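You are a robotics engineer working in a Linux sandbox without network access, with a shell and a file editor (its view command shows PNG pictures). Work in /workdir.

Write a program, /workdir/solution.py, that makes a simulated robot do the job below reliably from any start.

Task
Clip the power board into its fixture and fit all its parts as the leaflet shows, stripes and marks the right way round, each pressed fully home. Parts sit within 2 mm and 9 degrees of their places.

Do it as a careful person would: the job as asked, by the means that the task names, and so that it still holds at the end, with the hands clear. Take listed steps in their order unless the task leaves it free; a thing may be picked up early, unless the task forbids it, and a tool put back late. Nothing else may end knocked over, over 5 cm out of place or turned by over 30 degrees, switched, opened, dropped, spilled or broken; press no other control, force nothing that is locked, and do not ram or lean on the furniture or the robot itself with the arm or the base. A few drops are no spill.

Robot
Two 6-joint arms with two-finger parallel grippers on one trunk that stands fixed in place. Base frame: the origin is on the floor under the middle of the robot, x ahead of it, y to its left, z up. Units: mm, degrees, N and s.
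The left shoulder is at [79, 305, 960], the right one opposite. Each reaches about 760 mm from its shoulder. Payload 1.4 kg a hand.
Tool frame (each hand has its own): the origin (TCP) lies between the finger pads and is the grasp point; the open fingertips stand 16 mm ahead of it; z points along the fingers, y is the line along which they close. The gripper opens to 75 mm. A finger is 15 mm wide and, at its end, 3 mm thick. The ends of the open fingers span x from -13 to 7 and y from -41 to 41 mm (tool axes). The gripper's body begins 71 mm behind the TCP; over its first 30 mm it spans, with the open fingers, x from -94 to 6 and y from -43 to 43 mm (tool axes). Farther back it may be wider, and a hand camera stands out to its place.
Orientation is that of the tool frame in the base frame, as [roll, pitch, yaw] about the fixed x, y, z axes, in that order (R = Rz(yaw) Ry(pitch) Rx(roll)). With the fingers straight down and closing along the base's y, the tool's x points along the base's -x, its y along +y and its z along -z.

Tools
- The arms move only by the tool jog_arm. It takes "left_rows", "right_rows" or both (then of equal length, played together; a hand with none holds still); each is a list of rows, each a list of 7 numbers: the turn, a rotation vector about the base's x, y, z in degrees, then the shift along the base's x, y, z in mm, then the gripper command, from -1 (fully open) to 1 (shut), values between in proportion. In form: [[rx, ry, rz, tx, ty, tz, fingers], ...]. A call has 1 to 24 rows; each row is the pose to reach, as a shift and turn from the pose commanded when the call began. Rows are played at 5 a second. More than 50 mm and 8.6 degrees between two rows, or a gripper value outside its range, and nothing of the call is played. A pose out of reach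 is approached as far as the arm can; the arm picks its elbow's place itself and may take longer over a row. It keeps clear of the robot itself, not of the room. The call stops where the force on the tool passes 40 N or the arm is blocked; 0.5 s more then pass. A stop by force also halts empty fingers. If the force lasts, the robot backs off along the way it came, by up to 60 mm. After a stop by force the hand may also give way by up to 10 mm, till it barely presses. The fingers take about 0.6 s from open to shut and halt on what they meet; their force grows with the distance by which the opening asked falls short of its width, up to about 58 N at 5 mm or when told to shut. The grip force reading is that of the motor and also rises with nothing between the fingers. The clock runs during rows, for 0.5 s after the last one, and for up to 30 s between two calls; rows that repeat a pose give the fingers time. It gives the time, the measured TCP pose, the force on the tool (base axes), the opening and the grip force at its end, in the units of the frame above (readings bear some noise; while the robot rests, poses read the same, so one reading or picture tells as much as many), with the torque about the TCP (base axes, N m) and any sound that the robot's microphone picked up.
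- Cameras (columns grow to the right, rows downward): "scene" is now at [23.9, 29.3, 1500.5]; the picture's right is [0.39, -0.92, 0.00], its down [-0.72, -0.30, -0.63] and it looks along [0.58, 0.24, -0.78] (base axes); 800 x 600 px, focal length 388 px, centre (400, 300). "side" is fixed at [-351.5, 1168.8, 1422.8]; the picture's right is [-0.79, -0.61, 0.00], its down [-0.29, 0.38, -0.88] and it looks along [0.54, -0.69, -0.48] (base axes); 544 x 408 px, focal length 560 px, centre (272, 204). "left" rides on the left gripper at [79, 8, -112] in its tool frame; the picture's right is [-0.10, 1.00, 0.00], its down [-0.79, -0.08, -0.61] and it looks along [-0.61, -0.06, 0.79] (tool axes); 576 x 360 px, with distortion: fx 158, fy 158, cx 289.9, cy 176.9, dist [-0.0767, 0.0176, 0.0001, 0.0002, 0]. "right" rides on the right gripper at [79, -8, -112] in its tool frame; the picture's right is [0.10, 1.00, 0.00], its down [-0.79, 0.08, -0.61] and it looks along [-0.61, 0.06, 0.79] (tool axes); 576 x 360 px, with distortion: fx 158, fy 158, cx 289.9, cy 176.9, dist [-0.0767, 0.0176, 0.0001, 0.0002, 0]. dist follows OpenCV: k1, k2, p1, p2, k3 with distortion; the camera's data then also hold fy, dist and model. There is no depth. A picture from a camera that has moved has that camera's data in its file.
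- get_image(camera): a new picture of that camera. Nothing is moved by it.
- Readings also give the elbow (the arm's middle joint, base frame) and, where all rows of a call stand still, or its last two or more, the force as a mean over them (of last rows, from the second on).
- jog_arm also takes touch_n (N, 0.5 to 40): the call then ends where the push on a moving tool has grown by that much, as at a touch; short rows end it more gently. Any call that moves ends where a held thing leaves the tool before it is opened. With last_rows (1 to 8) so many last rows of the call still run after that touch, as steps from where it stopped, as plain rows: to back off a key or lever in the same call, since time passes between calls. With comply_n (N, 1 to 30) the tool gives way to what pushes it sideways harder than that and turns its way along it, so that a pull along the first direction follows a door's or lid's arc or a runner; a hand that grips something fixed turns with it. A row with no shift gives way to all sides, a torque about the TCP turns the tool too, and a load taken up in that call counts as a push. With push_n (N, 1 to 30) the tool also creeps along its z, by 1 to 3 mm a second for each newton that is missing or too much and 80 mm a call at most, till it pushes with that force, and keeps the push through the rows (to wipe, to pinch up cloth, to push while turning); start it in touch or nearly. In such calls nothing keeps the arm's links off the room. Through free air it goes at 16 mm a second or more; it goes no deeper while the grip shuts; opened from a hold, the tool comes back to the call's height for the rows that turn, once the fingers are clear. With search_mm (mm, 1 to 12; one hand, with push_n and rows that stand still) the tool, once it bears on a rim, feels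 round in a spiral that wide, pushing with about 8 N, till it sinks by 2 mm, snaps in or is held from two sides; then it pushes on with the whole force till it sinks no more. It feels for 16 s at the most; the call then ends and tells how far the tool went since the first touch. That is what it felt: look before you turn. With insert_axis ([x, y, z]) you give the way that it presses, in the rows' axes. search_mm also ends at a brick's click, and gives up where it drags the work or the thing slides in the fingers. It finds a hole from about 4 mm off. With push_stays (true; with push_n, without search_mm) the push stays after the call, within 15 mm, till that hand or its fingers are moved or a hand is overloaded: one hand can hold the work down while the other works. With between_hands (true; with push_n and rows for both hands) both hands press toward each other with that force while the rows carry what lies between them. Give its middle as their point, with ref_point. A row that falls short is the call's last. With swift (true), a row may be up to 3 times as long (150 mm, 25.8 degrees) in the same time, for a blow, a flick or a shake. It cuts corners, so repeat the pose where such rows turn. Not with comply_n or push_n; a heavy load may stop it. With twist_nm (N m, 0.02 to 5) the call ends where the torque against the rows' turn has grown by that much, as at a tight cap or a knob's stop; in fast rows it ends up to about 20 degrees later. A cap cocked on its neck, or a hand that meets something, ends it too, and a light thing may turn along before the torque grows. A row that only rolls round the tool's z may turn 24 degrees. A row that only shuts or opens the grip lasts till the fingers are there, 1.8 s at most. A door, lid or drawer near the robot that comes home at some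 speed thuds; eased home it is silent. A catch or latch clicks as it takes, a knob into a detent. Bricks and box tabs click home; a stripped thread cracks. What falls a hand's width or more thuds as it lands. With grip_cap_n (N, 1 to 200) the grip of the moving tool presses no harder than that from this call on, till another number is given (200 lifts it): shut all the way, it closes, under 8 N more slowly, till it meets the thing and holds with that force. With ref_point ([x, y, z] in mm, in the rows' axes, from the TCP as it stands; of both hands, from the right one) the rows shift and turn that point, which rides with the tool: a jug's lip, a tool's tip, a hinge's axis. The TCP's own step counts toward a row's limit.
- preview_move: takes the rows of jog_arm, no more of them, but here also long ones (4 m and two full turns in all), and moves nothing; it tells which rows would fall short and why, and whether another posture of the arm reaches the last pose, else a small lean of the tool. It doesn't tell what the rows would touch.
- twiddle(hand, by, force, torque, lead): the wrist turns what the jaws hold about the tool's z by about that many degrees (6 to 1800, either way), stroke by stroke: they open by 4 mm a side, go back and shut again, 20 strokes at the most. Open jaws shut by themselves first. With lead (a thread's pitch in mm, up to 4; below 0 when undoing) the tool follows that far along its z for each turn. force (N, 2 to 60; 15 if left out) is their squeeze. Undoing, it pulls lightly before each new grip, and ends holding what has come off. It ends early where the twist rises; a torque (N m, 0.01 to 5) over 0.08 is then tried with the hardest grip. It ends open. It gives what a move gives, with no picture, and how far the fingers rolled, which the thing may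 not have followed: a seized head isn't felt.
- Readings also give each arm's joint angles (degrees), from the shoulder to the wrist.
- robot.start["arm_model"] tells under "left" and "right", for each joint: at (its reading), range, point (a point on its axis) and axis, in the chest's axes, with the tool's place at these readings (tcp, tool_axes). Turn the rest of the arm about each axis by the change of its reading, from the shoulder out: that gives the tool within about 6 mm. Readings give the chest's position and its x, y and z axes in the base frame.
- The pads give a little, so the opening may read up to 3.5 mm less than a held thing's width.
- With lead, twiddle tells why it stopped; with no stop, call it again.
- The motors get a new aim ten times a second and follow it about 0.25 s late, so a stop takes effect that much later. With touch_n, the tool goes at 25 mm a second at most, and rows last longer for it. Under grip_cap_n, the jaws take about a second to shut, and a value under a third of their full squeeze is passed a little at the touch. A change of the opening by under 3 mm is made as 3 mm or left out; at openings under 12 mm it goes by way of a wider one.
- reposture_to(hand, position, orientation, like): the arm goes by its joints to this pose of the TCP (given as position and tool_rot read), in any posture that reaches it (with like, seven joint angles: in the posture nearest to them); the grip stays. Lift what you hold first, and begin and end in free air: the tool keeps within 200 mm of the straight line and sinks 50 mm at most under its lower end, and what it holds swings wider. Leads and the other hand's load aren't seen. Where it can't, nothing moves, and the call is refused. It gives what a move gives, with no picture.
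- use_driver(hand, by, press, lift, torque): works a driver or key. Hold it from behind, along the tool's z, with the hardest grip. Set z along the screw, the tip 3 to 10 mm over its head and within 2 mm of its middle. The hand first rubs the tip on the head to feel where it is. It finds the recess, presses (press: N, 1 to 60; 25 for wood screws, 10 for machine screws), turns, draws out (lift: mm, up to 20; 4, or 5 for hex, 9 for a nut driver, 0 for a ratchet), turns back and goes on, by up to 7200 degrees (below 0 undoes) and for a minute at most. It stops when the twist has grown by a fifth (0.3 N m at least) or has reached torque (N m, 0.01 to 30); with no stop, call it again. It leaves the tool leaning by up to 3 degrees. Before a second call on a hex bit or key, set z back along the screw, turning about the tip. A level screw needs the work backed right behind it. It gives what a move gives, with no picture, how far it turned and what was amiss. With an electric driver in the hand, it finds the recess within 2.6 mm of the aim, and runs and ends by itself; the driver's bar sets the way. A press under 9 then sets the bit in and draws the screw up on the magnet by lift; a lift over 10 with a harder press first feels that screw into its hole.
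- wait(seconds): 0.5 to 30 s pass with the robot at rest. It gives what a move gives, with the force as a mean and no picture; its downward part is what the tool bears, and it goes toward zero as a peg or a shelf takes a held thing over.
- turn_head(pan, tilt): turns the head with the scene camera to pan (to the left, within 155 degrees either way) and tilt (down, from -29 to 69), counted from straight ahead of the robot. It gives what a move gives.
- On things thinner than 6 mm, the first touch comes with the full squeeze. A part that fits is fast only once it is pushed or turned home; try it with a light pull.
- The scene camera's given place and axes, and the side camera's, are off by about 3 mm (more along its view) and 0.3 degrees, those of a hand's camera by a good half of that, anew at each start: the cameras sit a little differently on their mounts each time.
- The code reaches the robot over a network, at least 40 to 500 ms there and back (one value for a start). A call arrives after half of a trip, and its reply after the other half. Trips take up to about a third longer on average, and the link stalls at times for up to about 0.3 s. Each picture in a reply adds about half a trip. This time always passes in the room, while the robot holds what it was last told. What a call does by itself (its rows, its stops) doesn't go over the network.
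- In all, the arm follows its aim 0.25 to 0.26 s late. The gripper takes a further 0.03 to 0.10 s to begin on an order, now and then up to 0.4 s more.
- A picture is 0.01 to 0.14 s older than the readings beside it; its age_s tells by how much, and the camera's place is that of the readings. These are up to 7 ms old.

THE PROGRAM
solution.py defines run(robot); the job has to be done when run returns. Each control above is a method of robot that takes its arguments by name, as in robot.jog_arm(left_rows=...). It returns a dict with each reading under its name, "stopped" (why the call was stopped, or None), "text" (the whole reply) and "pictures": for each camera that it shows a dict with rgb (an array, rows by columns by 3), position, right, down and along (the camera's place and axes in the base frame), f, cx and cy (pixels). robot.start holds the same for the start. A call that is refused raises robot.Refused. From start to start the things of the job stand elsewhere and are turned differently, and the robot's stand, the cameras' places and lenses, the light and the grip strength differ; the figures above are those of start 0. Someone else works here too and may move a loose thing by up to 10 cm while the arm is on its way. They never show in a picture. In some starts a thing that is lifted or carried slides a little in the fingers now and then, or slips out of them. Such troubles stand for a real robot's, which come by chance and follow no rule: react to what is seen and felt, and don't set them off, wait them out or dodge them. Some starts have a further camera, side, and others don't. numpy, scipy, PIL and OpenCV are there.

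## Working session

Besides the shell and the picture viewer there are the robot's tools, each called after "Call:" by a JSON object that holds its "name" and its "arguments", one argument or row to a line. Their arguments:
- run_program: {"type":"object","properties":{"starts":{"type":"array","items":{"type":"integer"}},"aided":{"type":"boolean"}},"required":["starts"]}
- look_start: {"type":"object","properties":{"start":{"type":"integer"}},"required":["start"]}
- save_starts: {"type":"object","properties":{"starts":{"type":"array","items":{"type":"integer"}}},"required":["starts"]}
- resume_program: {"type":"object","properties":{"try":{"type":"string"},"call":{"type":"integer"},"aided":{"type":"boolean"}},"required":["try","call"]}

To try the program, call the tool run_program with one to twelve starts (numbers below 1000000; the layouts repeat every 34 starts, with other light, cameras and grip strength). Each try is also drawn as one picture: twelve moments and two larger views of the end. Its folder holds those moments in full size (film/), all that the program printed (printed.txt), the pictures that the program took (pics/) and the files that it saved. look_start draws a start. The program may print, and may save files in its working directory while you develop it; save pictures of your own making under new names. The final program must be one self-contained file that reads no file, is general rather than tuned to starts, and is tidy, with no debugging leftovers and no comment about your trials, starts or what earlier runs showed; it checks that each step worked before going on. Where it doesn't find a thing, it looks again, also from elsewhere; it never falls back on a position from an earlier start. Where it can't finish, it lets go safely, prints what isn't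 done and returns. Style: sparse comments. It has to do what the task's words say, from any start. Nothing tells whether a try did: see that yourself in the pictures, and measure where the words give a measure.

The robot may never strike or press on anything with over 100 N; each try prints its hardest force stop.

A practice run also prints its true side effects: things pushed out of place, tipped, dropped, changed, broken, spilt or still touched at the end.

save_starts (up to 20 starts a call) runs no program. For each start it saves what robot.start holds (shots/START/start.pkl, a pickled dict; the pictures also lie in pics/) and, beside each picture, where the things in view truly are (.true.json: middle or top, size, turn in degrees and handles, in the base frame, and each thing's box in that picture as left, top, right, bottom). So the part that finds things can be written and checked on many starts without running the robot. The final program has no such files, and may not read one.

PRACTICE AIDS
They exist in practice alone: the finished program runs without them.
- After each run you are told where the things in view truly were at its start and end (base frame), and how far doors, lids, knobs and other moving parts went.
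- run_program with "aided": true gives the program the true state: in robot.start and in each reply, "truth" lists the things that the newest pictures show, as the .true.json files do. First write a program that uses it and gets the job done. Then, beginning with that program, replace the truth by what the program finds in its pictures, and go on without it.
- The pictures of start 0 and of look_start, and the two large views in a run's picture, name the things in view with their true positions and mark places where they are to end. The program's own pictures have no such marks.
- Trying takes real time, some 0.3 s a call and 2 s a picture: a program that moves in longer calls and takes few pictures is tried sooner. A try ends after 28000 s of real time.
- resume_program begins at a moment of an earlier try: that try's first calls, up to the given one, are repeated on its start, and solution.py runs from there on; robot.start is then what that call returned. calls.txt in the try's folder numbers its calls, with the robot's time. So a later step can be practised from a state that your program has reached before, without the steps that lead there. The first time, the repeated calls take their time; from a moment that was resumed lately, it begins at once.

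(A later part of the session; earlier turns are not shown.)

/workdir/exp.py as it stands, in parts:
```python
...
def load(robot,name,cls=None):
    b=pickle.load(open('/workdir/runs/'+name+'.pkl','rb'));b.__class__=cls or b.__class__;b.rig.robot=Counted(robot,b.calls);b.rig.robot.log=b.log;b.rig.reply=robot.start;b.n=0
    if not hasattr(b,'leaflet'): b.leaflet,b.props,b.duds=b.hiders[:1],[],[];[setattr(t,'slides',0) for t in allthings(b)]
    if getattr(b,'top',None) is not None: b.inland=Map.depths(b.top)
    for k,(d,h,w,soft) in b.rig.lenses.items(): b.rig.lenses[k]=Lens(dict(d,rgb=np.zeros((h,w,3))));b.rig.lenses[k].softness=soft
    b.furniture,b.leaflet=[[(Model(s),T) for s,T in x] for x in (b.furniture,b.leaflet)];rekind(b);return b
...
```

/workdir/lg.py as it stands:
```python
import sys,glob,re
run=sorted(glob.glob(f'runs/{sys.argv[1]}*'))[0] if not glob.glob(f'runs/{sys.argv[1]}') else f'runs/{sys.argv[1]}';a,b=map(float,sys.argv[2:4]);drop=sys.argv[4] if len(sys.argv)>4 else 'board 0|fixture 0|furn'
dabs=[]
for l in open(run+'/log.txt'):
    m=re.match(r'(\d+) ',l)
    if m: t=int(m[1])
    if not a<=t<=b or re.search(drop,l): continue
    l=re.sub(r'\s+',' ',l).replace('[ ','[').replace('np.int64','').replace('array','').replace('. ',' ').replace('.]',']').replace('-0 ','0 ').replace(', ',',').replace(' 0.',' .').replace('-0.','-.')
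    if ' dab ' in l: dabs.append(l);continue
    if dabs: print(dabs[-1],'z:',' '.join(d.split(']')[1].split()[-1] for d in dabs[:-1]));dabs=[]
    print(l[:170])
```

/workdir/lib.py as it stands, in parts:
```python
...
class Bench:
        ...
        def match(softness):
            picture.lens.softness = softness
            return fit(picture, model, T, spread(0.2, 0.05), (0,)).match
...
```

```bash
cd /workdir; cat src/d_robot.py
```

```text
# ---------------------------------------------------------------- the robot and what it knows

class Trouble(Exception):
    """A step did not go as it should."""


class Belief:
    """The joint uncertainty of the arms' errors and the things' poses."""

    def __init__(self):
        self.cov, self.spans = np.zeros((0, 0)), {}

    def reset(self, owner, cov):
        if owner not in self.spans:
            self.spans[owner] = slice(len(self.cov), len(self.cov) + len(cov))
            self.cov = np.pad(self.cov, (0, len(cov)))
        span = self.spans[owner]
        self.cov[span], self.cov[:, span] = 0, 0
        self.cov[span, span] = cov

    def of(self, owner):
        return self.cov[self.spans[owner], self.spans[owner]]

    def blur(self, owner, cov, first=0, keep=1.0):
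        span = slice(self.spans[owner].start + first, self.spans[owner].start + first + len(cov))
        self.cov[span] *= keep
        self.cov[:, span] *= keep
        self.cov[span, span] += cov

    def effect(self, owner, J, first=0):
        H, start = np.zeros((6, len(self.cov))), self.spans[owner].start + first
        H[:, start:start + J.shape[1]] = J
        return H

    def update(self, H, before, after, change):
        K = self.cov @ H.T @ np.linalg.inv(before)
        self.cov -= K @ (before - after) @ K.T
        self.cov = (self.cov + self.cov.T) / 2
        for owner, span in self.spans.items():
            owner.correct(K[span] @ change)


UNPROVEN, FELT, SEEN, SETTLED = range(4)


class Thing:
    """Something to be moved; its pose T is given in the tool frame while an arm holds it."""

    def __init__(self, belief, name, kind, T, cov):
        self.belief, self.name, self.kind, self.model = belief, name, kind, kind.model
        self.merit, self.spotted, self.rivals, self.eyes = 0, None, [], []
        self.width, self.slides, self.tried, self.dazzling = 0, 0, [], False
        self.slot, self.credit, self.proof = None, 0, UNPROVEN
        self.put(T, cov)

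    def put(self, T, cov, holder=None):
        self.T, self.holder, self.gauged = T, holder, None
        self.belief.reset(self, cov)

    def correct(self, change):
        self.T = self.T @ twist(change)

    @property
    def world(self):
        return self.holder.tool @ self.T if self.holder else self.T

    @property
    def middle(self):
        return apply(self.world, self.model.middle)

    @property
    def grasp(self):
        return Grasps(inv(self.T)[None], np.array([self.width]), np.zeros(1))

    def doubt(self, shift, turn):
        """A spread about the middle, along the axes of the world or of the tool that holds it."""
        return spread(shift, turn, pose(self.T[:3, :3].T, self.model.middle))

    @property
    def doubtful(self):
        return any(score > -40 for _, score in self.rivals)

    def suspect(self, flips, score):
        """Takes further ways in which the part may be turned into account."""
        for F in flips:
            known = np.array([np.eye(4)] + [way for way, _ in self.rivals])
            if angle(F @ self.kind.alike[:, None], known).min() > 20:
                self.rivals.append((F, score))

    def lies_at(self, T, shift, turn):
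        return norm(apply(T, self.model.middle) - self.middle) < shift and angle(T @ self.kind.alike, self.world).min() < turn

    def unsettle(self):
        """Allows for a round part having rolled."""
        for S in self.kind.spins(30):
            self.suspect([S], -angle(S, np.eye(4)) / 6)

    def effect(self):
        H = self.belief.effect(self, np.eye(6))
        return H + adjoint(inv(self.T)) @ self.holder.effect() if self.holder else H


TIP = np.array([0.0, 0.0, 12.0])
MIDDLE = pose(None, (450, 0, 760))
WOBBLE = spread(1.3, 0.35, pose(None, (-20, 0, -60)))


class Arm:
    """One arm. Its errors are those of its stand, its joints' zeros, the posture at hand and its camera's seat."""

    def __init__(self, rig, hand):
        self.rig, self.hand, self.belief = rig, hand, rig.belief
        self.lag, self.lead, self.push = np.zeros(6), np.zeros(6), 0.0
        self.droop, self.friction, self.weight = rad([0, -0.1, -0.12, 0, 0, 0]), FRICTION, 0.0
        self.order, self.q, self.opening, self.strain, self.clamped, self.adrift = None, None, 75.0, np.zeros(6), 0, False
        self.forget()

    def forget(self):
        self.errors, self.calibrated = np.zeros(24), False
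        self.belief.reset(self, block_diag(spread(15, 1), np.diag(rad([2.0] * 6) ** 2), WOBBLE, spread(2.5, 0.25)))

    def read(self, reply, anew):
        self.reading = pose(Rotation.from_euler("xyz", reply[self.hand + "_tool_rot"], degrees=True).as_matrix(),
                            reply[self.hand + "_position"])
        self.force, self.gap = np.array(reply[self.hand + "_force"]), reply[self.hand + "_finger_gap"]
        q = inverse(self.hand, self.reading)
        if self.q is not None:
            moved = np.abs(q - self.q)
            keep = math.exp(-deg(moved.sum()) / 90)
            self.errors[12:18] *= keep
            self.belief.blur(self, (1 - keep ** 2) * WOBBLE, 12, keep)
            pull = np.tanh(self.pull(q) / (0.4 * FRICTION))
            self.lag = np.where(moved > rad(0.6), pull, np.clip(self.lag + (q - self.q) / BACKLASH, -1, 1))
        if anew:
            self.order = self.reading
        self.q, self.bent = q, sag(self.hand, q) - BACKLASH * self.lag - GIVE * self.strain

    def pull(self, q):
        """How far the order leads the joints against their friction."""
        return inverse(self.hand, self.order) - self.droop - self.strain / STIFFNESS - q

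    def learn(self, before, share):
        """Puts what the joints fell short by, in a free move from some angles, down to droop and friction."""
        way = np.sign(self.lead)
        short = self.pull(self.q) - way * self.friction
        short *= (way * short > 0) | (way * (self.q - before) > rad(0.3)) & (np.abs(self.lead) > self.friction)
        self.learned(short)
        self.droop = np.clip(self.droop + share * short, -0.015, 0.015)
        self.friction = np.clip(self.friction + 0.4 * share * way * short, 0.7 * FRICTION, 1.6 * FRICTION)

    def learned(self, short):
        pass

    def correct(self, change):
        self.errors += change

    @property
    def stand(self):
        return MIDDLE @ twist(self.errors[:6]) @ inv(MIDDLE)

    def poses(self, q):
        """Where the tool truly is at these readings."""
        return self.stand @ forward(self.hand, q + self.errors[6:12] + self.bent) @ twist(self.errors[12:18])

    def joints(self, T):
        """The readings at which the tool is truly at these poses."""
        q = inverse(self.hand, inv(self.stand) @ T @ inv(twist(self.errors[12:18]))) - self.errors[6:12]
        return q - (sag(self.hand, q) if q.ndim == 1 else self.bent)

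    @property
    def tool(self):
        return self.poses(self.q)

    @property
    def tip(self):
        return apply(self.tool, TIP)

    @property
    def eye(self):
        return apply(self.tool, self.seat[:3, 3])

    @property
    def seat(self):
        return mount(self.hand) @ twist(self.errors[18:])

    def effect(self):
        """How the errors move the tool, in its own frame."""
        frames = links(self.hand, self.q + self.errors[6:12])
        ways, points = axes(self.hand, frames)
        back = inv(frames[-1])
        by_joints = adjoint(back) @ np.vstack([np.cross(points, ways).T, ways.T])
        return self.belief.effect(self, np.hstack([adjoint(back @ MIDDLE), by_joints, np.eye(6)]))

    def rows(self, orders):
        return {self.hand + "_rows": [[*deg(Rotation.from_matrix(T[:3, :3] @ self.order[:3, :3].T).as_rotvec()).tolist(),
                                       *(T - self.order)[:3, 3].tolist(), self.squeeze] for T in orders]}

    def allowed(self, path):
        """Whether the robot itself finds that a path keeps clear of the other arm."""
        if norm(limbs(self.hand, path)[:, :, None] - limbs(OTHER[self.hand], self.rig.arms[OTHER[self.hand]].q), axis=-1).min() > 190:
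            return True
        some = path[np.linspace(0, len(path) - 1, min(len(path), 24)).astype(int)]
        return "the other arm" not in self.rig.robot.preview_move(**self.rows(forward(self.hand, some)))["text"]

    def play(self, orders, **options):
        """Runs through poses of the robot's own reckoning; tells whether nothing held it up."""
        for k in range(0, len(orders), 24):
            part = orders[k:k + 24]
            reply = self.rig.robot.jog_arm(**self.rows(part), **options)
            short = "out of reach" in reply["text"]
            if reply["stopped"] or short:
                self.strain, self.adrift = np.zeros(6), True
                self.rig.take(reply, self)
                if short:
                    self.reset()
            else:
                self.order = part[-1]
                self.rig.take(reply)
            if self.gap < self.clamped - 4:
                raise Trouble(f"the {self.hand} hand lost its hold")
            if reply["stopped"] or short:
                return False
        return True

    def follow(self, path, push=0.0, at=None, calm=0, **options):
        """Runs through joint angles, leading each joint by its friction; after the calm rows it comes to bear down on a point."""
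        most, last, orders = self.friction + BACKLASH, self.q - BACKLASH * self.lag - GIVE * self.strain, []
        give, before = GIVE + 1 / STIFFNESS, self.strain
        lead = np.clip(inverse(self.hand, self.order) - last - self.droop - give * before, -most, most)
        ways, points = axes(self.hand, links(self.hand, self.q + self.errors[6:12]))
        lever = apply(inv(self.stand), self.tip if at is None else at) - points
        self.strain = np.cross(ways, lever) @ ((self.weight - push) / 1000 * self.stand[2, :3])
        for q, strain in zip(path, [before] * calm + list(np.linspace(before, self.strain, len(path) - calm + 1)[1:])):
            share = np.minimum(np.abs(q - last) / rad(0.08), 1)
            lead, last = lead + share * (most * np.sign(q - last) - lead), q
            orders.append(forward(self.hand, np.clip(q + lead + self.droop + give * strain, *(LIMITS + (0.005, -0.005)).T)))
        self.lead, self.push = lead, push
        return self.play(fill(self.order, orders), **options)

    def glide(self, *goals, step=15, **options):
        """Moves the tool along straight lines."""
        return self.follow([self.joints(T) for T in fill(self.tool, goals, step, step / 3)], **options)

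    def settle(self, goal, within=1.0, step=8, via=()):
        """Glides to a pose, and makes up for what friction leaves short."""
        known = self.droop, self.friction
        for k in range(10):
            before = self.q
            if not self.glide(*(() if k else via), goal, step=step):
                raise Trouble(f"the {self.hand} hand was stopped")
            self.learn(before, 0.3 if k else 0.2)
            short = norm(self.tip - apply(goal, TIP))
            if short < within + min(0.1 * k * k, 2.5):
                return
            if short * k > 30:
                break
        self.adrift, (self.droop, self.friction) = True, known
        raise Trouble(f"the {self.hand} hand doesn't get to where it should")

    def arrive(self, path, goal):
        """Makes sure that a path has led to its goal; goes back some way if something holds the hand up."""
        if not self.adrift and norm(self.tip - apply(self.poses(goal), TIP)) < 9:
            return self.learn(path[max(len(path) - 3, 0)], 0.08)
        try:
            self.reset()
            self.settle(self.poses(goal), 3)
        except Trouble:
            self.follow(list(path[np.argmin(norm(path - self.q, axis=1))::-1][:8]))
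            raise

    def bear(self, push, at=None, *goals):
        """Goes over to a downward force, where the tool stands or after passing some poses."""
        path = [self.joints(T) for T in goals or [self.tool]]
        return self.follow(path + path[-1:] * int(1 + abs(push - self.push) / 3.5), push, at, len(path) - 1)

    def reset(self):
        """Makes the robot's order known again, in free air; edges away from the trunk if that is refused."""
        robot, self.adrift = self.rig.robot, False
        for _ in range(4):
            self.order, turn = self.reading, Rotation.from_matrix(self.reading[:3, :3]).as_euler("xyz", degrees=True)
            try:
                return self.rig.take(robot.reposture_to(hand=self.hand, position=self.order[:3, 3].tolist(), orientation=turn.tolist(),
                                                        like=self.rig.reply[self.hand + "_joint angles"]))
            except robot.Refused:
                away = [15, 0, 8] if berth(self.hand, self.q) < 50 else [0, 10 * SIDE[self.hand], 15]
                self.rig.take(robot.jog_arm(**{self.hand + "_rows": [[0, 0, 0, *away, self.squeeze]]}), self)

    @property
    def squeeze(self):
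        return float(np.clip(1 - self.opening / 37.5, -1, 1))

    def grip(self, opening, **options):
        self.opening, self.clamped, self.weight = opening, 0, 0.0
        self.play([self.order], **options)


def fill(start, goals, step=49, turn=8.4):
    """Poses along straight lines through the goals, in steps of limited size."""
    poses = []
    for goal in goals:
        d, v = goal[:3, 3] - start[:3, 3], Rotation.from_matrix(goal[:3, :3] @ start[:3, :3].T).as_rotvec()
        n = math.ceil(max(norm(d) / step, deg(norm(v)) / turn, 1))
        poses += [pose(rotation(v * k / n) @ start[:3, :3], start[:3, 3] + d * k / n) for k in range(1, n + 1)]
        start = goal
    return poses


class Rig:
    """The robot's controls and cameras."""

    def __init__(self, robot):
        self.robot, self.reply, self.belief, self.snapped = robot, robot.start, Belief(), False
        self.arms = {hand: Arm(self, hand) for hand in SIDE}
        self.lenses = {name: Lens(robot.start["pictures"][name]) for name in ("scene", *SIDE)}
        for arm in self.arms.values():
            arm.read(robot.start, True)

    def take(self, reply, stopped=None):
        self.reply = reply
        self.snapped |= "heard: snap" in reply["text"]
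        for arm in self.arms.values():
            arm.read(reply, arm is stopped)

    def picture(self, name):
        reply = self.robot.get_image(camera=name)
        self.snapped |= "heard: snap" in reply["text"]
        data = reply["pictures"][name]
        R = Rotation.from_matrix(np.stack([data["right"], data["down"], data["along"]], 1)).as_matrix()
        return Picture(self.lenses[name], data["rgb"], pose(R, data["position"]))
```

```bash
cd /workdir; python lg.py 053_start536 1680 1800; echo ......; python lg.py 053_start536 3040 3330 'board 0|fixture 0|furn|weigh' | cut -c1-150; grep -i -A3 "transformer" runs/053_start536/printed.txt | head -20
```

```text
1680 see 357 l choke .72 215 .77 
1680 sits True 2 [-2.2 -.1 -.9 -.2 -.3 -1.5] 40 
1680 == 17 fit the transformer call 908 cpu 306 MB 256 
1687 see 358 r transform .92 1048 .93 [-1 2 2 -1 0 0] 
1687 plan transformer 4.04 left ((33),([4.9,0 ,23.4,162.7,0 ,-76.9])) 
1703 see 359 r transform .91 660 .96 [0 -1 0 0 0 0] 
1705 see 360 r transform .9 746 .95 [0 0 0 0 0 0] 
1707 seize right True 31.5 33 [0 -.6 0 0 0 .2] 
1707 prise transformer 33 .99 
1715 !! ['stopped in row 5 (right hand): the held thing left the tool; the commanded pose is now the measured one'] 
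1717 TROUBLE the right hand lost its hold @lift.glide.follow [10 62 51 65 -44 -92] [8 65 42 86 11 66] 
1717 !! ['heard: thud'] 
1742 belongs 
1742 ident 362 [568.3 236.7] 
1754 ident 363 [568.3 236.7] 
1762 ident 364 [409.5 561.1] 
1776 ident 365 [409.5 561.1] 
1800 ident 370 [583.3 78.4] 
......
3042 see 577 r large cap .9 182 .82 [0 0 0 0 0 0] 
3044 see 579 r large cap .74 176 .78 [0 0 0 0 0 0] 
3048 seize right True 23.4 25 [0.1 -.2 -.1 .1 .2 .1] 
3064 see 581 l large cap .41 -220 .4 [0 0 0 0 0 0] 
3064 see 582 l large cap .34 -217 .66 [0 0 0 0 0 0] 
3064 see 583 r large cap .89 156 .64 [-1 -6 -3 -7 3 22] 
3064 see 584 r large cap .9 165 .66 [-1 -6 -3 -7 3 22] 
3084 see 586 l large cap .44 -55 .4 [0 0 0 0 0 0] 
3084 see 587 l large cap .42 -135 .42 [0 0 0 0 0 0] 
3084 see 588 r large cap .13 -125 .28 [0 0 0 0 0 0] 
3084 see 589 r large cap .09 -188 -.85 [0 0 0 0 0 0] 
3084 see 590 r large cap .68 3 .47 [0 0 0 0 0 0] 
3091 see 593 l large cap .55 -64 .54 [0 0 0 0 0 0] 
3091 see 594 l large cap .53 -81 .55 [0 0 0 0 0 0] 
3091 see 595 r large cap .84 51 -.03 [0 0 0 0 0 0] 
3091 see 596 r large cap .85 56 -.03 [0 0 0 0 0 0] 
3091 see 597 r large cap .77 24 .53 [0 0 0 0 0 0] 
3099 see 599 l large cap .63 18 .55 [10 9 2 10 -14 1] 
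3099 see 600 r large cap .36 -48 .04 [0 0 0 0 0 0] 
3099 see 601 r large cap .45 1 .14 [0 0 0 0 0 0] 
3099 see 602 r large cap .37 -56 .2 [0 0 0 0 0 0] 
3099 gauged [-8.7 -10.7 6.4 -16.7 -.8 -120.5] moved [3.4 7.1 -2.9 5.4 -8.5 23.7] 
3099 plan large capacitor inf 1.75 None 
3116 see 604 r large cap .2 -65 .19 
3116 see 605 r large cap .19 -138 .31 
3116 shift 6.02 
3124 see 606 l large cap .79 313 .84 [-4 -8 0 -14 6 -8] 
3124 see 607 r large cap .31 -50 .29 [0 0 0 0 0 0] 
3124 see 608 r large cap .59 -13 .71 [0 0 0 0 0 0] 
3124 see 609 r large cap .36 -65 .26 [0 0 0 0 0 0] 
3139 see 612 l large cap .85 166 .78 [4 1 3 8 -4 -5] 
3139 see 613 r large cap .84 48 .76 [-3 0 1 0 2 0] 
3139 see 614 r large cap .83 55 .74 [-3 0 1 0 2 0] 
3149 see 616 l large cap .49 2 .87 [-1 0 0 -1 1 0] 
3149 see 617 r large cap .73 12 .63 [0 0 0 0 0 0] 
3149 see 618 r large cap .73 9 .63 [0 0 0 0 0 0] 
3149 gauged [-3.5 -6.9 1.2 -8 .8 -108.5] moved [-3.9 -4.9 4.3 -5.8 4.5 -12.3] 
3149 plan large capacitor inf 1.61 None 
3172 see 620 r large cap .88 31 .52 
3172 see 621 r large cap .86 22 .51 
3172 shift .87 
3172 see 623 l large cap .61 -198 .3 [0 0 0 0 0 0] 
3178 see 626 l large cap .16 -352 .43 [0 0 0 0 0 0] 
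3178 see 627 l large cap .28 -107 .54 [0 0 0 0 0 0] 
3178 see 628 r large cap .88 129 .63 [-3 -3 -2 -2 5 26] 
3178 see 629 r large cap .88 133 .63 [-3 -3 -2 -2 5 26] 
3188 see 632 l large cap .54 -98 .68 [-2 -5 -3 2 0 -2] 
3188 see 633 r large cap .64 28 .66 [0 3 2 0 0 0] 
3188 see 634 r large cap .87 119 .67 [0 3 2 0 0 0] 
3188 gauged [-1.8 -2.1 5.2 -2.1 -.4 -131.2] moved [-3.1 -4.4 -4.2 -1 5.4 22.5] 
3188 plan large capacitor inf 1.62 None 
3208 see 635 r large cap .96 124 .81 
3208 see 636 r large cap .55 32 .77 
3208 shift 2.52 
3220 see 638 l large cap .85 124 .77 [3 3 4 1 -1 11] 
3220 see 639 r large cap .73 36 .53 [-1 0 0 0 0 3] 
3220 see 640 r large cap .7 26 .51 [-1 0 0 0 0 3] 
3236 see 643 l large cap .62 -31 .83 [-1 -1 0 -2 1 -1] 
3236 see 644 r large cap .71 47 .35 [0 0 0 1 0 1] 
3236 see 645 r large cap .74 76 .32 [0 0 0 1 0 1] 
3236 gauged [-3.6 -2 4 -3.3 -.2 -145 ] moved [1.3 .7 1.3 .3 -.7 13.9] 
3236 plan large capacitor inf 1.54 None 
3243 see 646 r large cap .94 119 .71 
3243 see 647 r large cap .79 80 .67 
3243 shift 1.31 
3243 see 649 l large cap .7 93 .7 [0 2 1 0 0 0] 
3248 see 651 l large cap .91 201 .83 [0 0 0 0 0 0] 
3250 see 653 l large cap .95 222 .88 [0 0 1 0 0 0] 
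3257 seize left True 23.4 25 [0.3 .5 0 .2 -.1 -.1] 
3279 see 655 r large cap .36 -258 .68 [0 0 0 0 0 0] 
3279 see 656 r large cap .38 -331 .63 [0 0 0 0 0 0] 
3279 see 657 l large cap .78 106 .95 [2 -1 0 0 -1 -8] 
3279 see 658 l large cap .78 106 .95 [2 -1 0 0 -1 -8] 
3296 see 659 r large cap .94 145 .65 [2 -1 2 1 1 -4] 
3296 see 660 l large cap .84 184 .92 [-1 0 0 0 0 0] 
3296 see 661 l large cap .84 185 .92 [-1 0 0 0 0 0] 
3296 gauged [0.7 -.2 36.8 -168.5 29.6 41.5] moved [2.7 -1.2 .8 .5 -.6 -11.6] 
3296 plan large capacitor .2 inf None 
3312 see 663 l large cap .94 198 .51 
3312 see 664 l large cap .94 191 .52 
3312 shift .41 
Not done: fit the transformer (no transformer is to be seen).
Not done: fit the large capacitor (no large capacitor is to be seen).
Not begun: see that all parts sit right
```

```bash
cd /workdir; grep "ident.*transf" runs/053_start536/log.txt | head -5; python lg.py 053_start536 3312 3560 'board 0|fixture 0|furn|weigh' | cut -c1-170; ls runs/053_start536/ | grep -v -E "^(fit|shot|state|scene|odd)"; ls runs/053_start536/film
```

```text
366 ident 63 [ 483.6 -239.3] transfor 3171 M0.70 m0.93 p0.97 |
3312 see 663 l large cap .94 198 .51 
3312 see 664 l large cap .94 191 .52 
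3312 shift .41 
3376 dab 10 [-.6 1.6 .5] [-.3 -2.5 .5 2.5] 3.31  z: 3.3 2.9 3 3.6 2.6 3 3 2.6 5.4
3378 press 17 [0.9 -1.3 19.7] [-67.5 35 2.6] 
3379 press 23 [0.1 -.4 20.8] [-67.4 34.9 2.8] 
3381 press 27 [-1.6 -.6 25.4] [-68 34.1 1.3] 
3382 press 31 [-2.2 1.1 27.2] [-68.4 33.7 1.4] 
3383 press 35 [-1.1 1 30.9] [-69.2 32.4 -3.6] 
3388 press 0 [-4.2 1.9 2.3] [-70.6 34.1 2.6] 
3388 see 676 l large cap .96 247 .39 
3388 see 677 l large cap .94 213 .39 
3388 shift .32 
3428 dab 16 [-.3 1.9 .4] [0.3 .3 .3 2.4] 3.02  z: 2.9 2.4 2.5 3 2.6
3431 TROUBLE the large capacitor doesn't go in @go_on_to.fill.fit_part 
3440 !! ['heard: thud','stopped in row 9 (left hand): the held thing left the tool; the commanded pose is now the measured one'] 
3442 TROUBLE the left hand lost its hold @meet.travel.follow [60 41 108 -59 61 -27] [6 52 76 10 -39 97] 
3442 !! ['heard: thud'] 
3468 ident 685 [567.5 236.4] 
3477 belongs 
3477 ident 686 [567.5 236.4] 
3495 belongs 
3495 ident 689 [510.8 223.7] 
3505 belongs 
3505 ident 690 [510.8 223.7] 
3520 ident 693 [535 314.7] 
3527 ident 694 [535 314.7] 
3535 ident 695 [579.3 328.8] 
3544 ident 696 [579.3 328.8] 
3555 ident 697 [544.7 341.3] 
calls.txt
film
film.png
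learn.txt
log.txt
pics
printed.txt
replies.pkl
solution.py
start.pkl
00_0s.png
01_113s.png
02_293s.png
03_706s.png
04_1082s.png
05_1653s.png
06_2159s.png
07_2545s.png
08_3084s.png
09_3644s.png
10_3910s.png
11_4166s.png
```

```bash
cd /workdir; cat src/f_cell.py
```

```text
# ---------------------------------------------------------------- the bench: looking and moving about

SURE, TRUSTED = 60, 0.2
WINDOWS = np.array([0.0, 1.0, 0.0])


class View:
    """A picture from a hand's camera, good until something moves."""

    def __init__(self, bench, arm):
        self.bench, self.arm, self.shot = bench, arm, bench.rig.picture(arm.hand)

    def picture(self, thing=None):
        return Picture(self.shot.lens, self.shot.rgb, self.arm.tool @ self.arm.seat, self.bench.in_the_way(thing, self.arm))

    def model(self, thing):
        return assembly(*[part.slot for part in self.bench.built_in()]) if thing is self.bench.board else thing.model

    def expect(self, thing, T):
        """How the errors shift a thing against the camera, and how unsure that makes its place in the picture."""
        arm, belief = self.arm, self.bench.belief
        camera = adjoint(inv(arm.seat)) @ arm.effect() + belief.effect(arm, np.eye(6), 18)
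        H = thing.effect() - adjoint(inv(T) @ arm.tool @ arm.seat) @ camera
        middle = thing.model.middle
        sight = apply(inv(T) @ arm.tool @ arm.seat, (0, 0, 0)) - middle
        size = thing.model.box.half.max()
        noise = spread(0.15, 0.08 + 8 / size, pose(None, middle))
        noise[:3, :3] += np.outer(sight, sight) * (thing.kind.vague / size) ** 2
        return H, H @ belief.cov @ H.T + noise

    def measure(self, thing, start=None):
        picture, T, model = self.picture(thing), thing.world, self.model(thing)
        cov, size = self.expect(thing, T)[1], model.box.half.max()
        points, root = np.r_[[thing.model.middle], thing.model.box.corners], np.linalg.cholesky(cov)
        moves = np.array([picture.project(apply(T @ twist(d), points)) - picture.project(apply(T, points)) for d in root.T])
        doubt, starts = np.median(np.sqrt((moves ** 2).sum((0, 2)))), [start]
        scales = [s for s in (4, 2.5, 1.5, 0.8) if s < doubt and s < 0.12 * size] + [0, 0]
        if start is None and doubt > 0.8 + 1.2 * scales[0]:
            sight = thing.middle - self.arm.eye
            search = Search(picture, thing.middle, norm(model.box.half), min(2.5 * doubt * norm(sight) / picture.lens.f, 60), sight)
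            turns, depths = (-0.1, 0, 0.1) if size > 90 else (0,), (-0.12, 0, 0.15) if size > 90 and doubt > 12 else (0,)
            for _, found in search.best(model, [shifted(T @ pose(rz(a)), d * sight) for a in turns for d in depths], 1):
                J, off = moves[:, 0], picture.project(apply(found, points[0])) - picture.project(thing.middle)
                starts += [found if size > 90 else T @ twist(root @ J @ np.linalg.solve(J.T @ J + 0.1 * np.eye(2), off))] * int(norm(off) > 1.5)
        return max((fit(picture, model, T, cov, scales, start) for start in starts), key=lambda found: found.gain)

    def accept(self, thing, found):
        H, cov = self.expect(thing, thing.world)
        self.bench.belief.update(H, cov, found.cov, untwist(inv(thing.world) @ found.T))
        thing.eyes.append(apply(inv(thing.world), self.arm.eye))

    def weigh(self, part):
        """Counts the picture for and against the other ways in which a part may be turned."""
        picture, T, loose = self.picture(part), part.world, spread(1, 4, pose(None, part.model.middle))
        cov, ways = self.expect(part, T)[1] + loose, [(np.eye(4), 0.0)] + part.rivals
        starts, fits = [self.measure(part).T], [Estimate(T, cov, gain=-np.inf)] * len(ways)
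        for start in starts:
            anew = [fit(picture, part.model, T @ F, carried(cov, inv(F)), (0.7, 0, 0), start @ F) for F, _ in ways]
            fits = [max(pair, key=lambda found: found.gain) for pair in zip(fits, anew)]
            best = int(np.argmax([found.gain for found in fits]))
            if best and len(starts) < 2:
                starts.append(fits[best].T @ inv(ways[best][0]))
        scores = np.array([score + found.gain - (0 if part.holder else 30 * part.kind.oddity(found.T)) for (_, score), found in zip(ways, fits)])
        best = int(np.argmax(scores))
        self.bench.weighed(part, ways, fits)
        if fits[best].match < 0.4:
            return
        F = ways[best][0]
        part.rivals = [(inv(F) @ way, score - scores[best]) for k, ((way, _), score) in enumerate(zip(ways, scores))
                       if k != best and score > scores[best] - SURE]
        if best:
            part.put(part.T @ F, carried(self.bench.belief.of(part) + loose, inv(F)), part.holder)

    def observe(self, thing, least=0.5):
        found = self.measure(thing)
        if seen := found.convincing(least):
            self.accept(thing, found)
        self.bench.note(self, thing, found)
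        return seen

    def shows(self, part):
        """Whether a part is near and in plain sight."""
        P = apply(inv(self.arm.tool @ self.arm.seat), part.middle)
        return ((np.abs(P[:2]) < P[2] * np.array((1.4, 0.85))).all() and norm(P) < 260
                and hidden(part.model, part.world, self.arm.eye[None], self.bench.in_the_way(part, self.arm))[0] < 0.3)

    def in_place(self, part):
        """Whether a part's colours show where it is taken to be."""
        return fit(self.picture(part), part.model, part.world, spread(0.7, 1), (0.7, 0)).presence > 0.6

    def glance(self, thing):
        """Where a big thing is by this picture alone."""
        cov = spread(2.5, 0.8, pose(None, apply(inv(thing.world), self.arm.tip)))
        found = fit(self.picture(thing), self.model(thing), thing.world, cov, (2.5, 1.5, 0.7, 0))
        self.bench.note(self, thing, found)
        return found.T if found.match > 0.4 else thing.world

    def take_bearings(self):
        """Corrects the arm by the board, if enough of that is in sight."""
        board = self.bench.board
        P = apply(inv(self.arm.tool @ self.arm.seat) @ board.T, [(x, y, 0) for x in (-70, 0, 70) for y in (-45, 0, 45)])
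        inside = (np.abs(P[:, :2]) < P[:, 2:] * (1.7, 1.1)).all(1)
        return inside.sum() > 4 and unit(self.arm.eye - board.middle)[2] > 0.35 and self.observe(board, 0.55)

    def in_hand(self, part, T, free=1.0):
        """How a part seems to sit in the camera's own hand, starting from T."""
        found = fit(self.picture(part), part.model, self.arm.tool @ T, free ** 2 * part.doubt((2.5, 0.3, 2.5), (0.5, 6, 0.5)))
        self.bench.note(self, part, found)
        return replace(found, T=inv(self.arm.tool) @ found.T)


def hidden(model, T, cameras, blockers):
    """The share of a thing that is out of each camera's sight."""
    spots = apply(T, model.middle + CORNERS * model.box.half * 0.6)
    lines = spots[:, None] + (cameras[:, None, None] - spots[:, None]) * np.geomspace(0.05, 0.9, 12)[:, None]
    blocked = clearance(pose(None, lines.reshape(-1, 3)), np.array([(0, 0, 0, 1.5)]), blockers, 1.0) < 0
    return blocked.reshape(lines.shape[:3]).any(2).mean(1)


def paced(path, poses, room, most):
    """Rows along a path, slower where there is little room."""
    steps = np.maximum(norm(np.diff(poses[:, :3, 3], axis=0), axis=1), 6 * angle(poses[1:], poses[:-1]))
    rows = np.r_[0, np.cumsum(steps / np.clip(1.2 * room[1:], 10, most) + 1e-6)]
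    at = np.linspace(0, rows[-1], math.ceil(rows[-1]) + 1)[1:]
    return np.stack([np.interp(at, rows, q) for q in path.T], 1)


class Bench:
    """The arms among the things on the table."""

    def __init__(self, robot):
        self.rig = Rig(robot)
        self.arms, self.belief = self.rig.arms, self.rig.belief
        self.fixture, self.board, self.clips, self.mounted = None, None, {}, False
        self.parts, self.furniture, self.leaflet, self.props = [], [], [], []
        self.unknown, self.duds, self.barren = [], [], []
        self.top = self.inland = self.plain = self.lookout = None

    def note(self, view, thing, found):
        pass

    def weighed(self, part, ways, fits):
        pass

    def other(self, arm):
        return self.arms[OTHER[arm.hand]]

    def held(self, arm):
        return next((thing for thing in [self.board] + self.parts if thing and thing.holder is arm), None)

    def loose(self, *skip):
        return [(thing.model, thing.world) for thing in [self.board] + self.parts if thing and thing not in skip]

    def tentative(self):
        return [part for part in self.parts if part.merit <= TRUSTED]

    def built_in(self):
        return [part for part in self.parts if part.slot and part.proof >= SEEN]

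    def clip_poses(self):
        return [(CLIP, self.fixture.T @ wing(pivot, turn)) for pivot, turn in self.clips.items()]

    def hands(self, *skip):
        return [(gripper(arm.hand, round(arm.gap)), arm.tool) for arm in self.arms.values() if arm not in skip]

    def in_the_way(self, thing, arm):
        """What may hide a thing from an arm's camera."""
        hands = self.hands(arm) + [(gripper(arm.hand, round(arm.gap), False), arm.tool)]
        if thing is self.fixture:
            return hands + self.loose()
        if thing is self.board:
            return hands + self.loose(thing, *self.tentative(), *self.built_in()) + self.clip_poses()
        return hands + self.loose(thing, self.board, *self.tentative())

    def obstacles(self, *skip):
        bolted = [(FIXTURE, self.fixture.T)] + self.clip_poses() if self.fixture else []
        return [(PLINTH, np.eye(4))] + self.furniture + self.leaflet + self.props + self.unknown + bolted + self.loose(*skip)

    def room(self, arm, poses, alone=False):
        """Clearance of a hand and its load at some poses; alone, the other arm doesn't count."""
        load, balls, other = self.held(arm), bulk(arm.hand, round(max(arm.gap, arm.opening))), self.other(arm)
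        if load:
            balls = np.r_[balls, rim(load.model, load.T)]
        obstacles = self.obstacles(load) + ([] if alone else self.hands(arm))
        room = np.minimum(clearance(poses, balls, obstacles, 40.0), height(poses, balls))
        q = arm.joints(poses)
        return np.min([room, berth(arm.hand, q) + 22] + ([] if alone else [apart(arm.hand, q, other.q)]), 0)

    def exposure(self, places):
        """From 0 where a thing that falls will stay on the table, to 1 at its edge and beyond."""
        return np.clip(1 - Map.at(self.inland, places) / 170, 0, 1)

    def detours(self, arm, goal, chances):
        """Joint angles to pass on the way to a goal: the plain ways first, then random ones."""
        start, end = arm.tool, arm.poses(goal)

        def via(T, h, way):
            home = unit((150, 250 * SIDE[arm.hand], 0) - T[:3, 3] * (1, 1, 0))
            return arm.joints(shifted(T, h * (UP, UP + home, 0.3 * UP - T[:3, 2], CHANCE.normal(UP - T[:3, 2]) / 2)[way]))

        for rise, fall, way in ((0, 0, 0), (40, 0, 0), (0, 40, 0), (40, 40, 0), (0, 70, 2), (70, 70, 2), (90, 90, 0), (70, 70, 1),
                                (150, 150, 0), (130, 130, 1), (130, 130, 2)):
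            yield [via(T, h, way) for T, h in ((start, rise), (end, fall)) if h]
        for _ in range(chances):
            first, last = via(start, 60, 3), via(end, 60, 3)
            yield [first, CHANCE.normal(first + CHANCE.random(6) * (last - first), 0.15), last]

    def routes(self, arm, goal, chances=0):
        """Paths that lead to some joint angles over everything; last those that are narrow or take a load toward the table's edge."""
        poor, end, load = [], arm.poses(goal)[None], self.held(arm)
        if self.room(arm, end) < min(self.room(arm, end, True), 2 if self.held(self.other(arm)) else 15):
            return
        for stops in self.detours(arm, goal, chances):
            stops = np.clip([arm.q, *stops, goal], *LIMITS.T)
            path = np.concatenate([stops[:1]] + [np.linspace(a, b, int(deg(np.abs(b - a).max()) / 2) + 5)[1:] for a, b in zip(stops, stops[1:])])
            poses = arm.poses(path)
            room, P = self.room(arm, poses), poses[:, :3, 3]
            need = np.minimum(np.minimum(room[0] + 0.3 * norm(P - P[0], axis=1), room[-1] + 0.3 * norm(P - P[-1], axis=1)) - 2, 25)
            risk = self.exposure(P) if load else np.zeros(1)
            lack, rash = max((need - room).max(), 0), max(risk.max() - max(risk[0], risk[-1], 0.2) - 0.12, 0)
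            rows = paced(path, poses, room, 28 if load else 42)
            if lack + rash == 0:
                yield rows
            elif lack < 3:
                poor.append((lack + 2 * rash, rows))
        yield from (rows for _, rows in sorted(poor, key=lambda entry: entry[0]))

    def passable(self, arm, goal):
        return next(self.routes(arm, goal), None) is not None

    def travel(self, arm, goal, opening=None, yielding=False):
        """Takes a hand to a pose, or to joint angles; the other arm makes way if it has to."""
        goal, other = goal if goal.ndim == 1 else arm.joints(goal), self.other(arm)
        arm.opening = arm.opening if opening is None else opening
        for last in (yielding, True):
            if arm.adrift and self.room(arm, arm.tool[None])[0] > 8:
                arm.reset()
            paths = itertools.islice(self.routes(arm, goal, 120 if last or self.held(other) else 20), 30 if last else 8)
            path = next(filter(arm.allowed, paths), None)
            if path is not None and arm.follow([*path, goal]):
                return arm.arrive(path, goal)
            if last:
                break
            with suppress(Trouble):
                self.park(other)
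        raise Trouble(f"the {arm.hand} arm has no clear way")

    def parking(self, arm):
        """Where a hand waits; with a load, low over the table."""
        s = SIDE[arm.hand]
        if not self.held(arm):
            return pose(aim(75 * s, 10), (150, 610 * s, 1000))
        spots = np.array(list(itertools.product((400, 460, 520), s * np.array((440, 500, 380, 300)), (850, 890))))
        poses = pose(aim(20 * s, 20), spots)
        cramped = (self.room(arm, poses, True) < 24) | (slack(arm.hand, arm.joints(poses)) < 4)
        return poses[np.argmin(self.exposure(spots) + norm(spots - spots[0], axis=1) / 400 + 2 * cramped)]

    def park(self, arm):
        goal = inverse(arm.hand, self.parking(arm))
        if np.abs(arm.q - goal).max() > 0.1:
            self.travel(arm, goal, yielding=True)

    def make_way(self, arm, place):
        """Parks the other arm if it is near a place."""
        other = self.other(arm)
        if norm((np.r_[limbs(other.hand, other.q), [other.tip]] - place)[:, :2], axis=1).min() < 190:
            self.park(other)

    def viewpoints(self, arm, place, distances, yaws, leans, rolls=(0,), offs=(12,), asides=(0,)):
        """Reachable tool poses from which the camera sees a place, clear of its own fingers."""
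        radial = deg(math.atan2(place[1] - 300 * SIDE[arm.hand], place[0] - 60))
        distance, yaw, lean, roll, off, aside = (g.ravel() for g in np.meshgrid(distances, np.add(yaws, radial), leans, rolls, offs, asides))
        R, sight = aim(yaw, lean, roll), distance[:, None] * (ry(rad(-off)) @ rx(rad(aside)) @ UP)
        poses = pose(R, place - (R @ (mount(arm.hand)[:3, 3] + sight)[..., None])[..., 0])
        return poses[(slack(arm.hand, arm.joints(poses)) > 6) & (height(poses, bulk(arm.hand, 75)) > 25)]

    def vantages(self, arm, thing):
        """Poses for a good look at a thing that adds to the last one, the best first."""
        place, T, size = thing.middle, thing.world, max(norm(thing.model.box.half) / 50, 1)
        poses = self.viewpoints(arm, place, np.array((120, 160, 210, 270)) * size ** 0.5, range(-90, 91, 30), range(-10, 56, 13),
                                offs=(0, 17), asides=(-30, 0, 30))
        cameras = apply(poses, arm.seat[:3, 3])
        far = norm(place - cameras, axis=1)
        sight = (place - cameras) / far[:, None]
        cost = far / 110 / size + 0.3 * np.abs(arm.joints(poses) - arm.q).max(1) + np.maximum(sight[:, 2] + 0.5, 0) * 3
        cost += 0.6 * np.maximum(sight @ T[:3, 2] + 0.4, 0) + sum(2 * (sight @ unit(place - apply(T, eye))) ** 2 for eye in thing.eyes[-1:])
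        cost += (4 if size > 2 else 0.8) * sight[:, 2] + 2.5 * np.maximum(sight @ WINDOWS - 0.3, 0)
        uv = self.rig.lenses[arm.hand].project(apply(inv(poses @ arm.seat), apply(T, thing.model.box.corners)))
        cost += np.maximum(np.abs(uv - self.rig.lenses[arm.hand].centre) - (230, 155), 0).max((1, 2)) / 20
        cost += 3 * hidden(thing.model, T, cameras, self.loose(thing, self.board) + self.unknown + self.leaflet)
        return poses[np.argsort(cost)]

    def face(self, arm, thing, shun=()):
        """Takes a hand's camera to a good look at a thing, keeping off some shapes; tells whether there is one."""
        poses, busy = self.vantages(arm, thing)[:200], self.held(self.other(arm)) is not None
        room = np.minimum(self.room(arm, poses, not busy), clearance(poses, bulk(arm.hand, round(arm.gap)), shun)) if len(poses) else []
        for last in (busy, True):
            for T in poses[np.greater(room, 24)][:8]:
                if self.passable(arm, arm.joints(T)):
                    self.travel(arm, T)
                    return True
            if last:
                return False
            self.park(self.other(arm))

    def seat_camera(self, arm):
        """Finds how the camera sits, and how sharp it is, from its view of the open fingers."""
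        view, cov = View(self, arm), self.belief.of(arm)[18:, 18:]
        shot, model = view.shot, fingers(round(arm.gap))
        picture = Picture(shot.lens, shot.rgb, arm.seat, [(Model([Solid("black", (-100, 30), 80, (-90, -38))]), np.eye(4))])
        J = -adjoint(arm.seat)
        cov = J @ cov @ J.T + spread(0.1, 0.03)
        found = fit(picture, model, np.eye(4), cov, (2, 1, 0, 0))
        if found.match > 0.6:
            self.belief.update(self.belief.effect(arm, J, 18), cov, found.cov, untwist(found.T))
            self.focus(Picture(shot.lens, shot.rgb, picture.camera, picture.others), model, found.T)
        return found.match > 0.6

    @staticmethod
    def focus(picture, model, T):
        def match(softness):
            picture.lens.softness = softness
            return fit(picture, model, T, spread(0.2, 0.05), (0,)).match
        picture.lens.softness = max((0.45, 0.6, 0.75, 0.9, 1.1, 1.35), key=match)

    def calibrate(self, arm):
        """Learns an arm's errors by looking at the fixture from several sides."""
        place = self.fixture.T[:3, 3]
        arm.forget()
        poses = self.viewpoints(arm, place, (240, 330), range(-75, 76, 25), (-10, 10, 30, 50), (-20, 0, 20))
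        joints = arm.joints(poses[(poses[:, 2, 3] > TABLE + 120) & (self.room(arm, poses, True) > 25)])
        picks = [int(draw(3 * norm(joints - joints.mean(0), axis=1), 1)[0])]
        while len(picks) < min(7, len(joints)):
            picks.append(int(np.argmax(norm(joints[:, None] - joints[picks], axis=2).min(1))))
        seated, seen, first = False, 0, picks[0]
        while picks:
            pick = first if first in picks else min(picks, key=lambda k: np.abs(joints[k] - arm.q).max())
            picks.remove(pick)
            self.travel(arm, joints[pick], 75)
            seated = seated or self.seat_camera(arm)
            seen += View(self, arm).observe(self.fixture, 0.65 if seen < 2 else 0.5)
            if seen < 3:
                self.belief.blur(arm, spread(2.0, 0.2))
        if seen < 4:
            raise Trouble(f"the {arm.hand} camera can't make out the fixture")
        arm.calibrated = True
```

```bash
cd /workdir; cat > rate.py <<'E'
import glob,os,re,sys,numpy as np
for pre in sys.argv[1:]:
    runs=sorted(glob.glob(f'runs/{pre}_*'));S=[]
    for r in runs:
        if not os.path.exists(r+'/log.txt'): continue
        pts=[]
        for l in open(r+'/log.txt'):
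            if m:=re.match(r'(\d+) +see (\d+) ',l):
                f=f'{r}/fit{int(m[2]):03d}.pkl'
                if os.path.exists(f): pts.append((os.path.getmtime(f),int(m[1])))
        if pts: S.append(np.array(pts))
    if not S: continue
    t0=min(s[0,0] for s in S);t1=max(s[-1,0] for s in S);print(pre,len(runs),'wall',int(t1-t0),'sim',[int(s[-1,1]-s[0,1]) for s in S])
    if pre=='053':
      for a in np.arange(t0,t1,500):
        act=[s for s in S if s[-1,0]>a+250];r=[(np.interp(a+500,*s.T)-np.interp(a,*s.T))/500 for s in S]
        print('  ',int(a-t0),len(act),round(sum(r),2))
E
python rate.py 044 045 046 047 048 049 050 051 052 053; nproc; cat mock.py t126.py; python - <<'E'
import json
for c in ('scene','side','left','right'):
    try:
        for t in json.load(open(f'/workdir/shots/21/pics/000_{c}.true.json'))['things']:
            if 'transf' in t['name']: print(c,t)
    except Exception as e: print(e)
E
```

```text
044 4 wall 250 sim [139, 158, 125, 139]
045 3 wall 455 sim [99, 311, 104]
046 8 wall 10778 sim [1170, 750, 2679, 706, 3675, 3460, 1744, 660]
048 4 wall 5363 sim [2446, 2553, 2351, 2350]
049 12 wall 9500 sim [2590, 4325, 3105, 4456, 4572, 4353, 4142, 3434, 2987, 1054, 3354, 3814]
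050 12 wall 9765 sim [3210, 2314, 2729, 3721, 2490, 2151, 3132, 4210, 3191, 2054, 2156, 3226]
051 12 wall 520 sim [72, 155, 58, 187, 172, 58, 155, 200, 58, 163, 58, 136]
052 10 wall 526 sim [181, 138, 154, 185, 157, 242, 162, 275, 170, 182]
053 12 wall 10275 sim [4141, 3029, 3187, 3274, 3062, 4212, 2395, 3943, 2694, 3249, 2436, 2323]
   0 12 5.03
   500 12 4.66
   1000 12 4.76
   1500 12 5.5
   2000 12 5.99
   2500 12 6.27
   3000 12 5.58
   3500 12 5.11
   4000 12 4.09
   4500 12 3.86
   5000 12 4.01
   5500 12 4.4
   6000 10 4.04
   6500 9 3.45
   7000 8 3.26
   7500 6 1.97
   8000 4 1.59
   8500 3 1.17
   9000 2 0.64
   9500 1 0.35
   10000 1 0.15
2
from vz2 import *
class Mock:
    Refused=KeyError
    def __init__(s,b):
        s.start={'t':0};s.T={h:a.order for h,a in b.arms.items()};s.gap={h:a.gap for h,a in b.arms.items()};s.t=0;s.b=b;s.width=None
        s.pics=pickle.load(open('/workdir/shots/0/start.pkl','rb'))['pictures']
    def reply(s):
        r=dict(t=s.t,text='',stopped=None)
        for h,T in s.T.items():
            r.update({h+'_position':T[:3,3],h+'_tool_rot':Rotation.from_matrix(T[:3,:3]).as_euler('xyz',degrees=True),h+'_force':[0,0,0],h+'_finger_gap':s.gap[h],h+'_joint angles':[0]*7})
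        return r
    def jog_arm(s,**k):
        for h,a in s.b.arms.items():
            if h+'_rows' in k:
                json.dumps(k);r=k[h+'_rows'][-1];s.t+=len(k[h+'_rows'])/5+.8
                q=inverse(h,pose(rotation(rad(r[:3]))@a.order[:3,:3],a.order[:3,3]+r[3:6]))
                s.T[h]=forward(h,q-np.clip(a.lead,-a.friction,a.friction)-a.droop-a.strain/STIFFNESS);s.gap[h]=37.5*(1-r[6]) or s.width or 0
        return s.reply()
    def reposture_to(s,**k): return s.reply()
    def turn_head(s,**k): return s.reply()
    def preview_move(s,**k): json.dumps(k);print('preview');return s.reply()
    def get_image(s,camera): return dict(s.reply(),pictures=s.pics)
def mocked(name):
    b=offline(name);m=Mock(b);b.rig.robot=Counted(m);b.rig.reply=m.reply();b.note=lambda *a:0;b.mark=print
    for p in b.parts: p.credit=0
    os.makedirs('/tmp/mock',exist_ok=True);os.chdir('/tmp/mock')
    def seize(arm,part): m.width=squared(part.kind,inv(arm.tool)@part.world)[1];return Job.seize(b,arm,part)
    b.seize=seize;b.examine=lambda *a:True;b.unmoved=lambda *a:True;View.observe=lambda *a:True;View.glance=lambda s,t:t.world
    for p in b.parts+[b.board]: p.rivals=[]
    return b
from mock import *
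import lib;_r=lib.rides_along;lib.rides_along=lambda *a:print("   rides",_r(*a))
for st,name in (('050_start160/state208','header'),('050_start160/state208','transformer'),('050_start160/state208','three-way terminal'),('050_start157/state394','small capacitor')):
    b=mocked(st);b.log=lambda *a:print('   ',*a);b.pressed=lambda a,p:print('   tip',p)
    p=b.find(name);print('##',name,p.T[:3,3],p.T[2,2],bool(b.anchorage(p)));p.T[2,3]=749;t0=time.time()
    b.fetch(p,b.goal(p));print('  cpu',round(time.time()-t0,1),p.holder.tool[:3,2])
scene {'name': 'transformer', 'centre': [764.0, -194.0, 759.0], 'size': [42.0, 35.0, 38.0], 'yaw': -170.0, 'tilt': 0, 'foot_top_z': [740.0, 777.0], 'box': [472, 210, 486, 226]}
side {'name': 'transformer', 'centre': [764.0, -194.0, 759.0], 'size': [42.0, 35.0, 38.0], 'yaw': -170.0, 'tilt': 0, 'foot_top_z': [740.0, 777.0], 'box': [259, 179, 280, 199]}
left {'name': 'transformer', 'centre': [764.0, -194.0, 759.0], 'size': [42.0, 35.0, 38.0], 'yaw': -170.0, 'tilt': 0, 'foot_top_z': [740.0, 777.0]}
right {'name': 'transformer', 'centre': [764.0, -194.0, 759.0], 'size': [42.0, 35.0, 38.0], 'yaw': -170.0, 'tilt': 0, 'foot_top_z': [740.0, 777.0], 'box': [266, 221, 276, 228]}
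```

```bash
cd /workdir; grep "ident.*transf" runs/053_start531/log.txt | head -3; python lg.py 053_start531 2090 2170 | cut -c1-170; python lg.py 053_start531 700 800 | cut -c1-200
```

```text
439 ident 59 [ 778.8 -198.9] transfor 1184 M0.36 m0.94 p0.94 |
2125 ident 402 [ 776.9 -198.8] transfor 676 M0.21 m0.93 p0.94 |
2157 ident 405 [ 776.9 -198.8] transfor 405 M0.12 m0.94 p0.94 |
2090 see 395 l three-way .84 149 .66 
2090 sits True 8 [-1.6 .8 1 2.5 1.8 .7] 123 
2090 see 396 l relay .87 131 .88 
2090 sits True 5 [-.2 -.1 .2 -.9 -1 1.2] 207 
2090 see 397 l choke .77 195 .92 
2090 sits True 2 [-1.3 -1.9 -.6 -5.7 3.8 -.6] 40 
2090 see 398 l fuse .95 105 .94 
2090 sits True 1 [-.3 .4 1 0 -.9 -.1] 40 
2090 see 399 l relay .9 75 .8 
2090 sits True 6 [0.2 .4 .6 .9 -2.1 .7] 565 
2090 == 17 fit the transformer call 954 cpu 338 MB 243 
2094 weigh 2 [(0,0,738),(1,-47,666)] 
2094 see 400 r transform .92 747 .92 [0 1 0 0 0 0] 
2094 plan transformer inf None None 
2094 TROUBLE the transformer can't be got at @fetch.set_aside.shove 
2125 ident 402 [776.9 -198.8] transfor 676 M0.21 m0.93 p0.94 | 
2125 weigh 6 [(0,0,565),(3,0,516),(1,0,42),(2,0,40)] 
2131 weigh 2 [(0,0,744),(1,-49,677)] 
2131 see 403 r transform .92 745 .93 [-1 2 0 0 0 0] 
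2131 plan transformer inf None None 
2131 TROUBLE the transformer can't be got at @fetch.set_aside.shove 
2157 ident 405 [776.9 -198.8] transfor 405 M0.12 m0.94 p0.94 | 
2157 weigh 5 [(0,0,569),(3,0,513),(2,0,61),(1,0,59)] 
2161 ident 406 [776.9 -198.8] transfor 393 M0.12 m0.93 p0.95 | 
2161 weigh 6 [(0,0,535),(3,0,489),(2,0,59),(1,0,58)] 
2166 ident 407 [745 -186.9] transfor 1268 M0.31 m0.93 p0.92 | 
2166 weigh 6 [(0,0,564),(3,0,519),(2,0,-1),(1,0,-7)] 
710 see 104 r fuse .69 78 .88 [0 12 4 2 0 1] 
710 see 105 l fuse .25 -3 .73 [0 0 0 0 0 0] 
710 see 106 l fuse .36 0 .77 [0 0 0 0 0 0] 
710 see 107 l fuse .1 -9 .64 [0 0 0 0 0 0] 
729 see 110 r fuse .61 74 .82 [0 -13 5 8 2 2] 
729 see 111 l fuse .57 25 .38 [0 0 0 0 0 0] 
729 see 112 l fuse .65 45 .53 [1 0 -3 7 7 1] 
729 see 113 l fuse .57 24 .43 [1 0 -3 7 7 1] 
729 gauged [6.1 42.5 -26.4 107.5 99.7 -18.6] moved [0.4 -42.8 28.4 14.3 13.3 2 ] 
729 plan fuse inf 2.91 None 
750 see 114 l fuse .61 -14 .45 
750 see 115 l fuse .34 -40 -.94 
750 shift 3.6 
771 see 117 r fuse .42 -23 .26 [0 0 0 0 0 0] 
771 see 118 r fuse .52 -30 .54 [0 0 0 0 0 0] 
771 see 119 l fuse .76 40 .21 [-5 -9 18 38 -3 11] 
771 see 120 l fuse .77 33 .48 [-5 -9 18 38 -3 11] 
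787 see 123 r fuse .48 10 -.18 [0 0 0 0 0 0] 
787 see 124 r fuse .39 -18 -.27 [0 0 0 0 0 0] 
787 see 125 l fuse .54 -22 -.24 [0 0 0 0 0 0] 
787 see 126 l fuse .34 -20 .41 [0 0 0 0 0 0] 
787 see 127 l fuse .54 -22 -.39 [0 0 0 0 0 0] 
```

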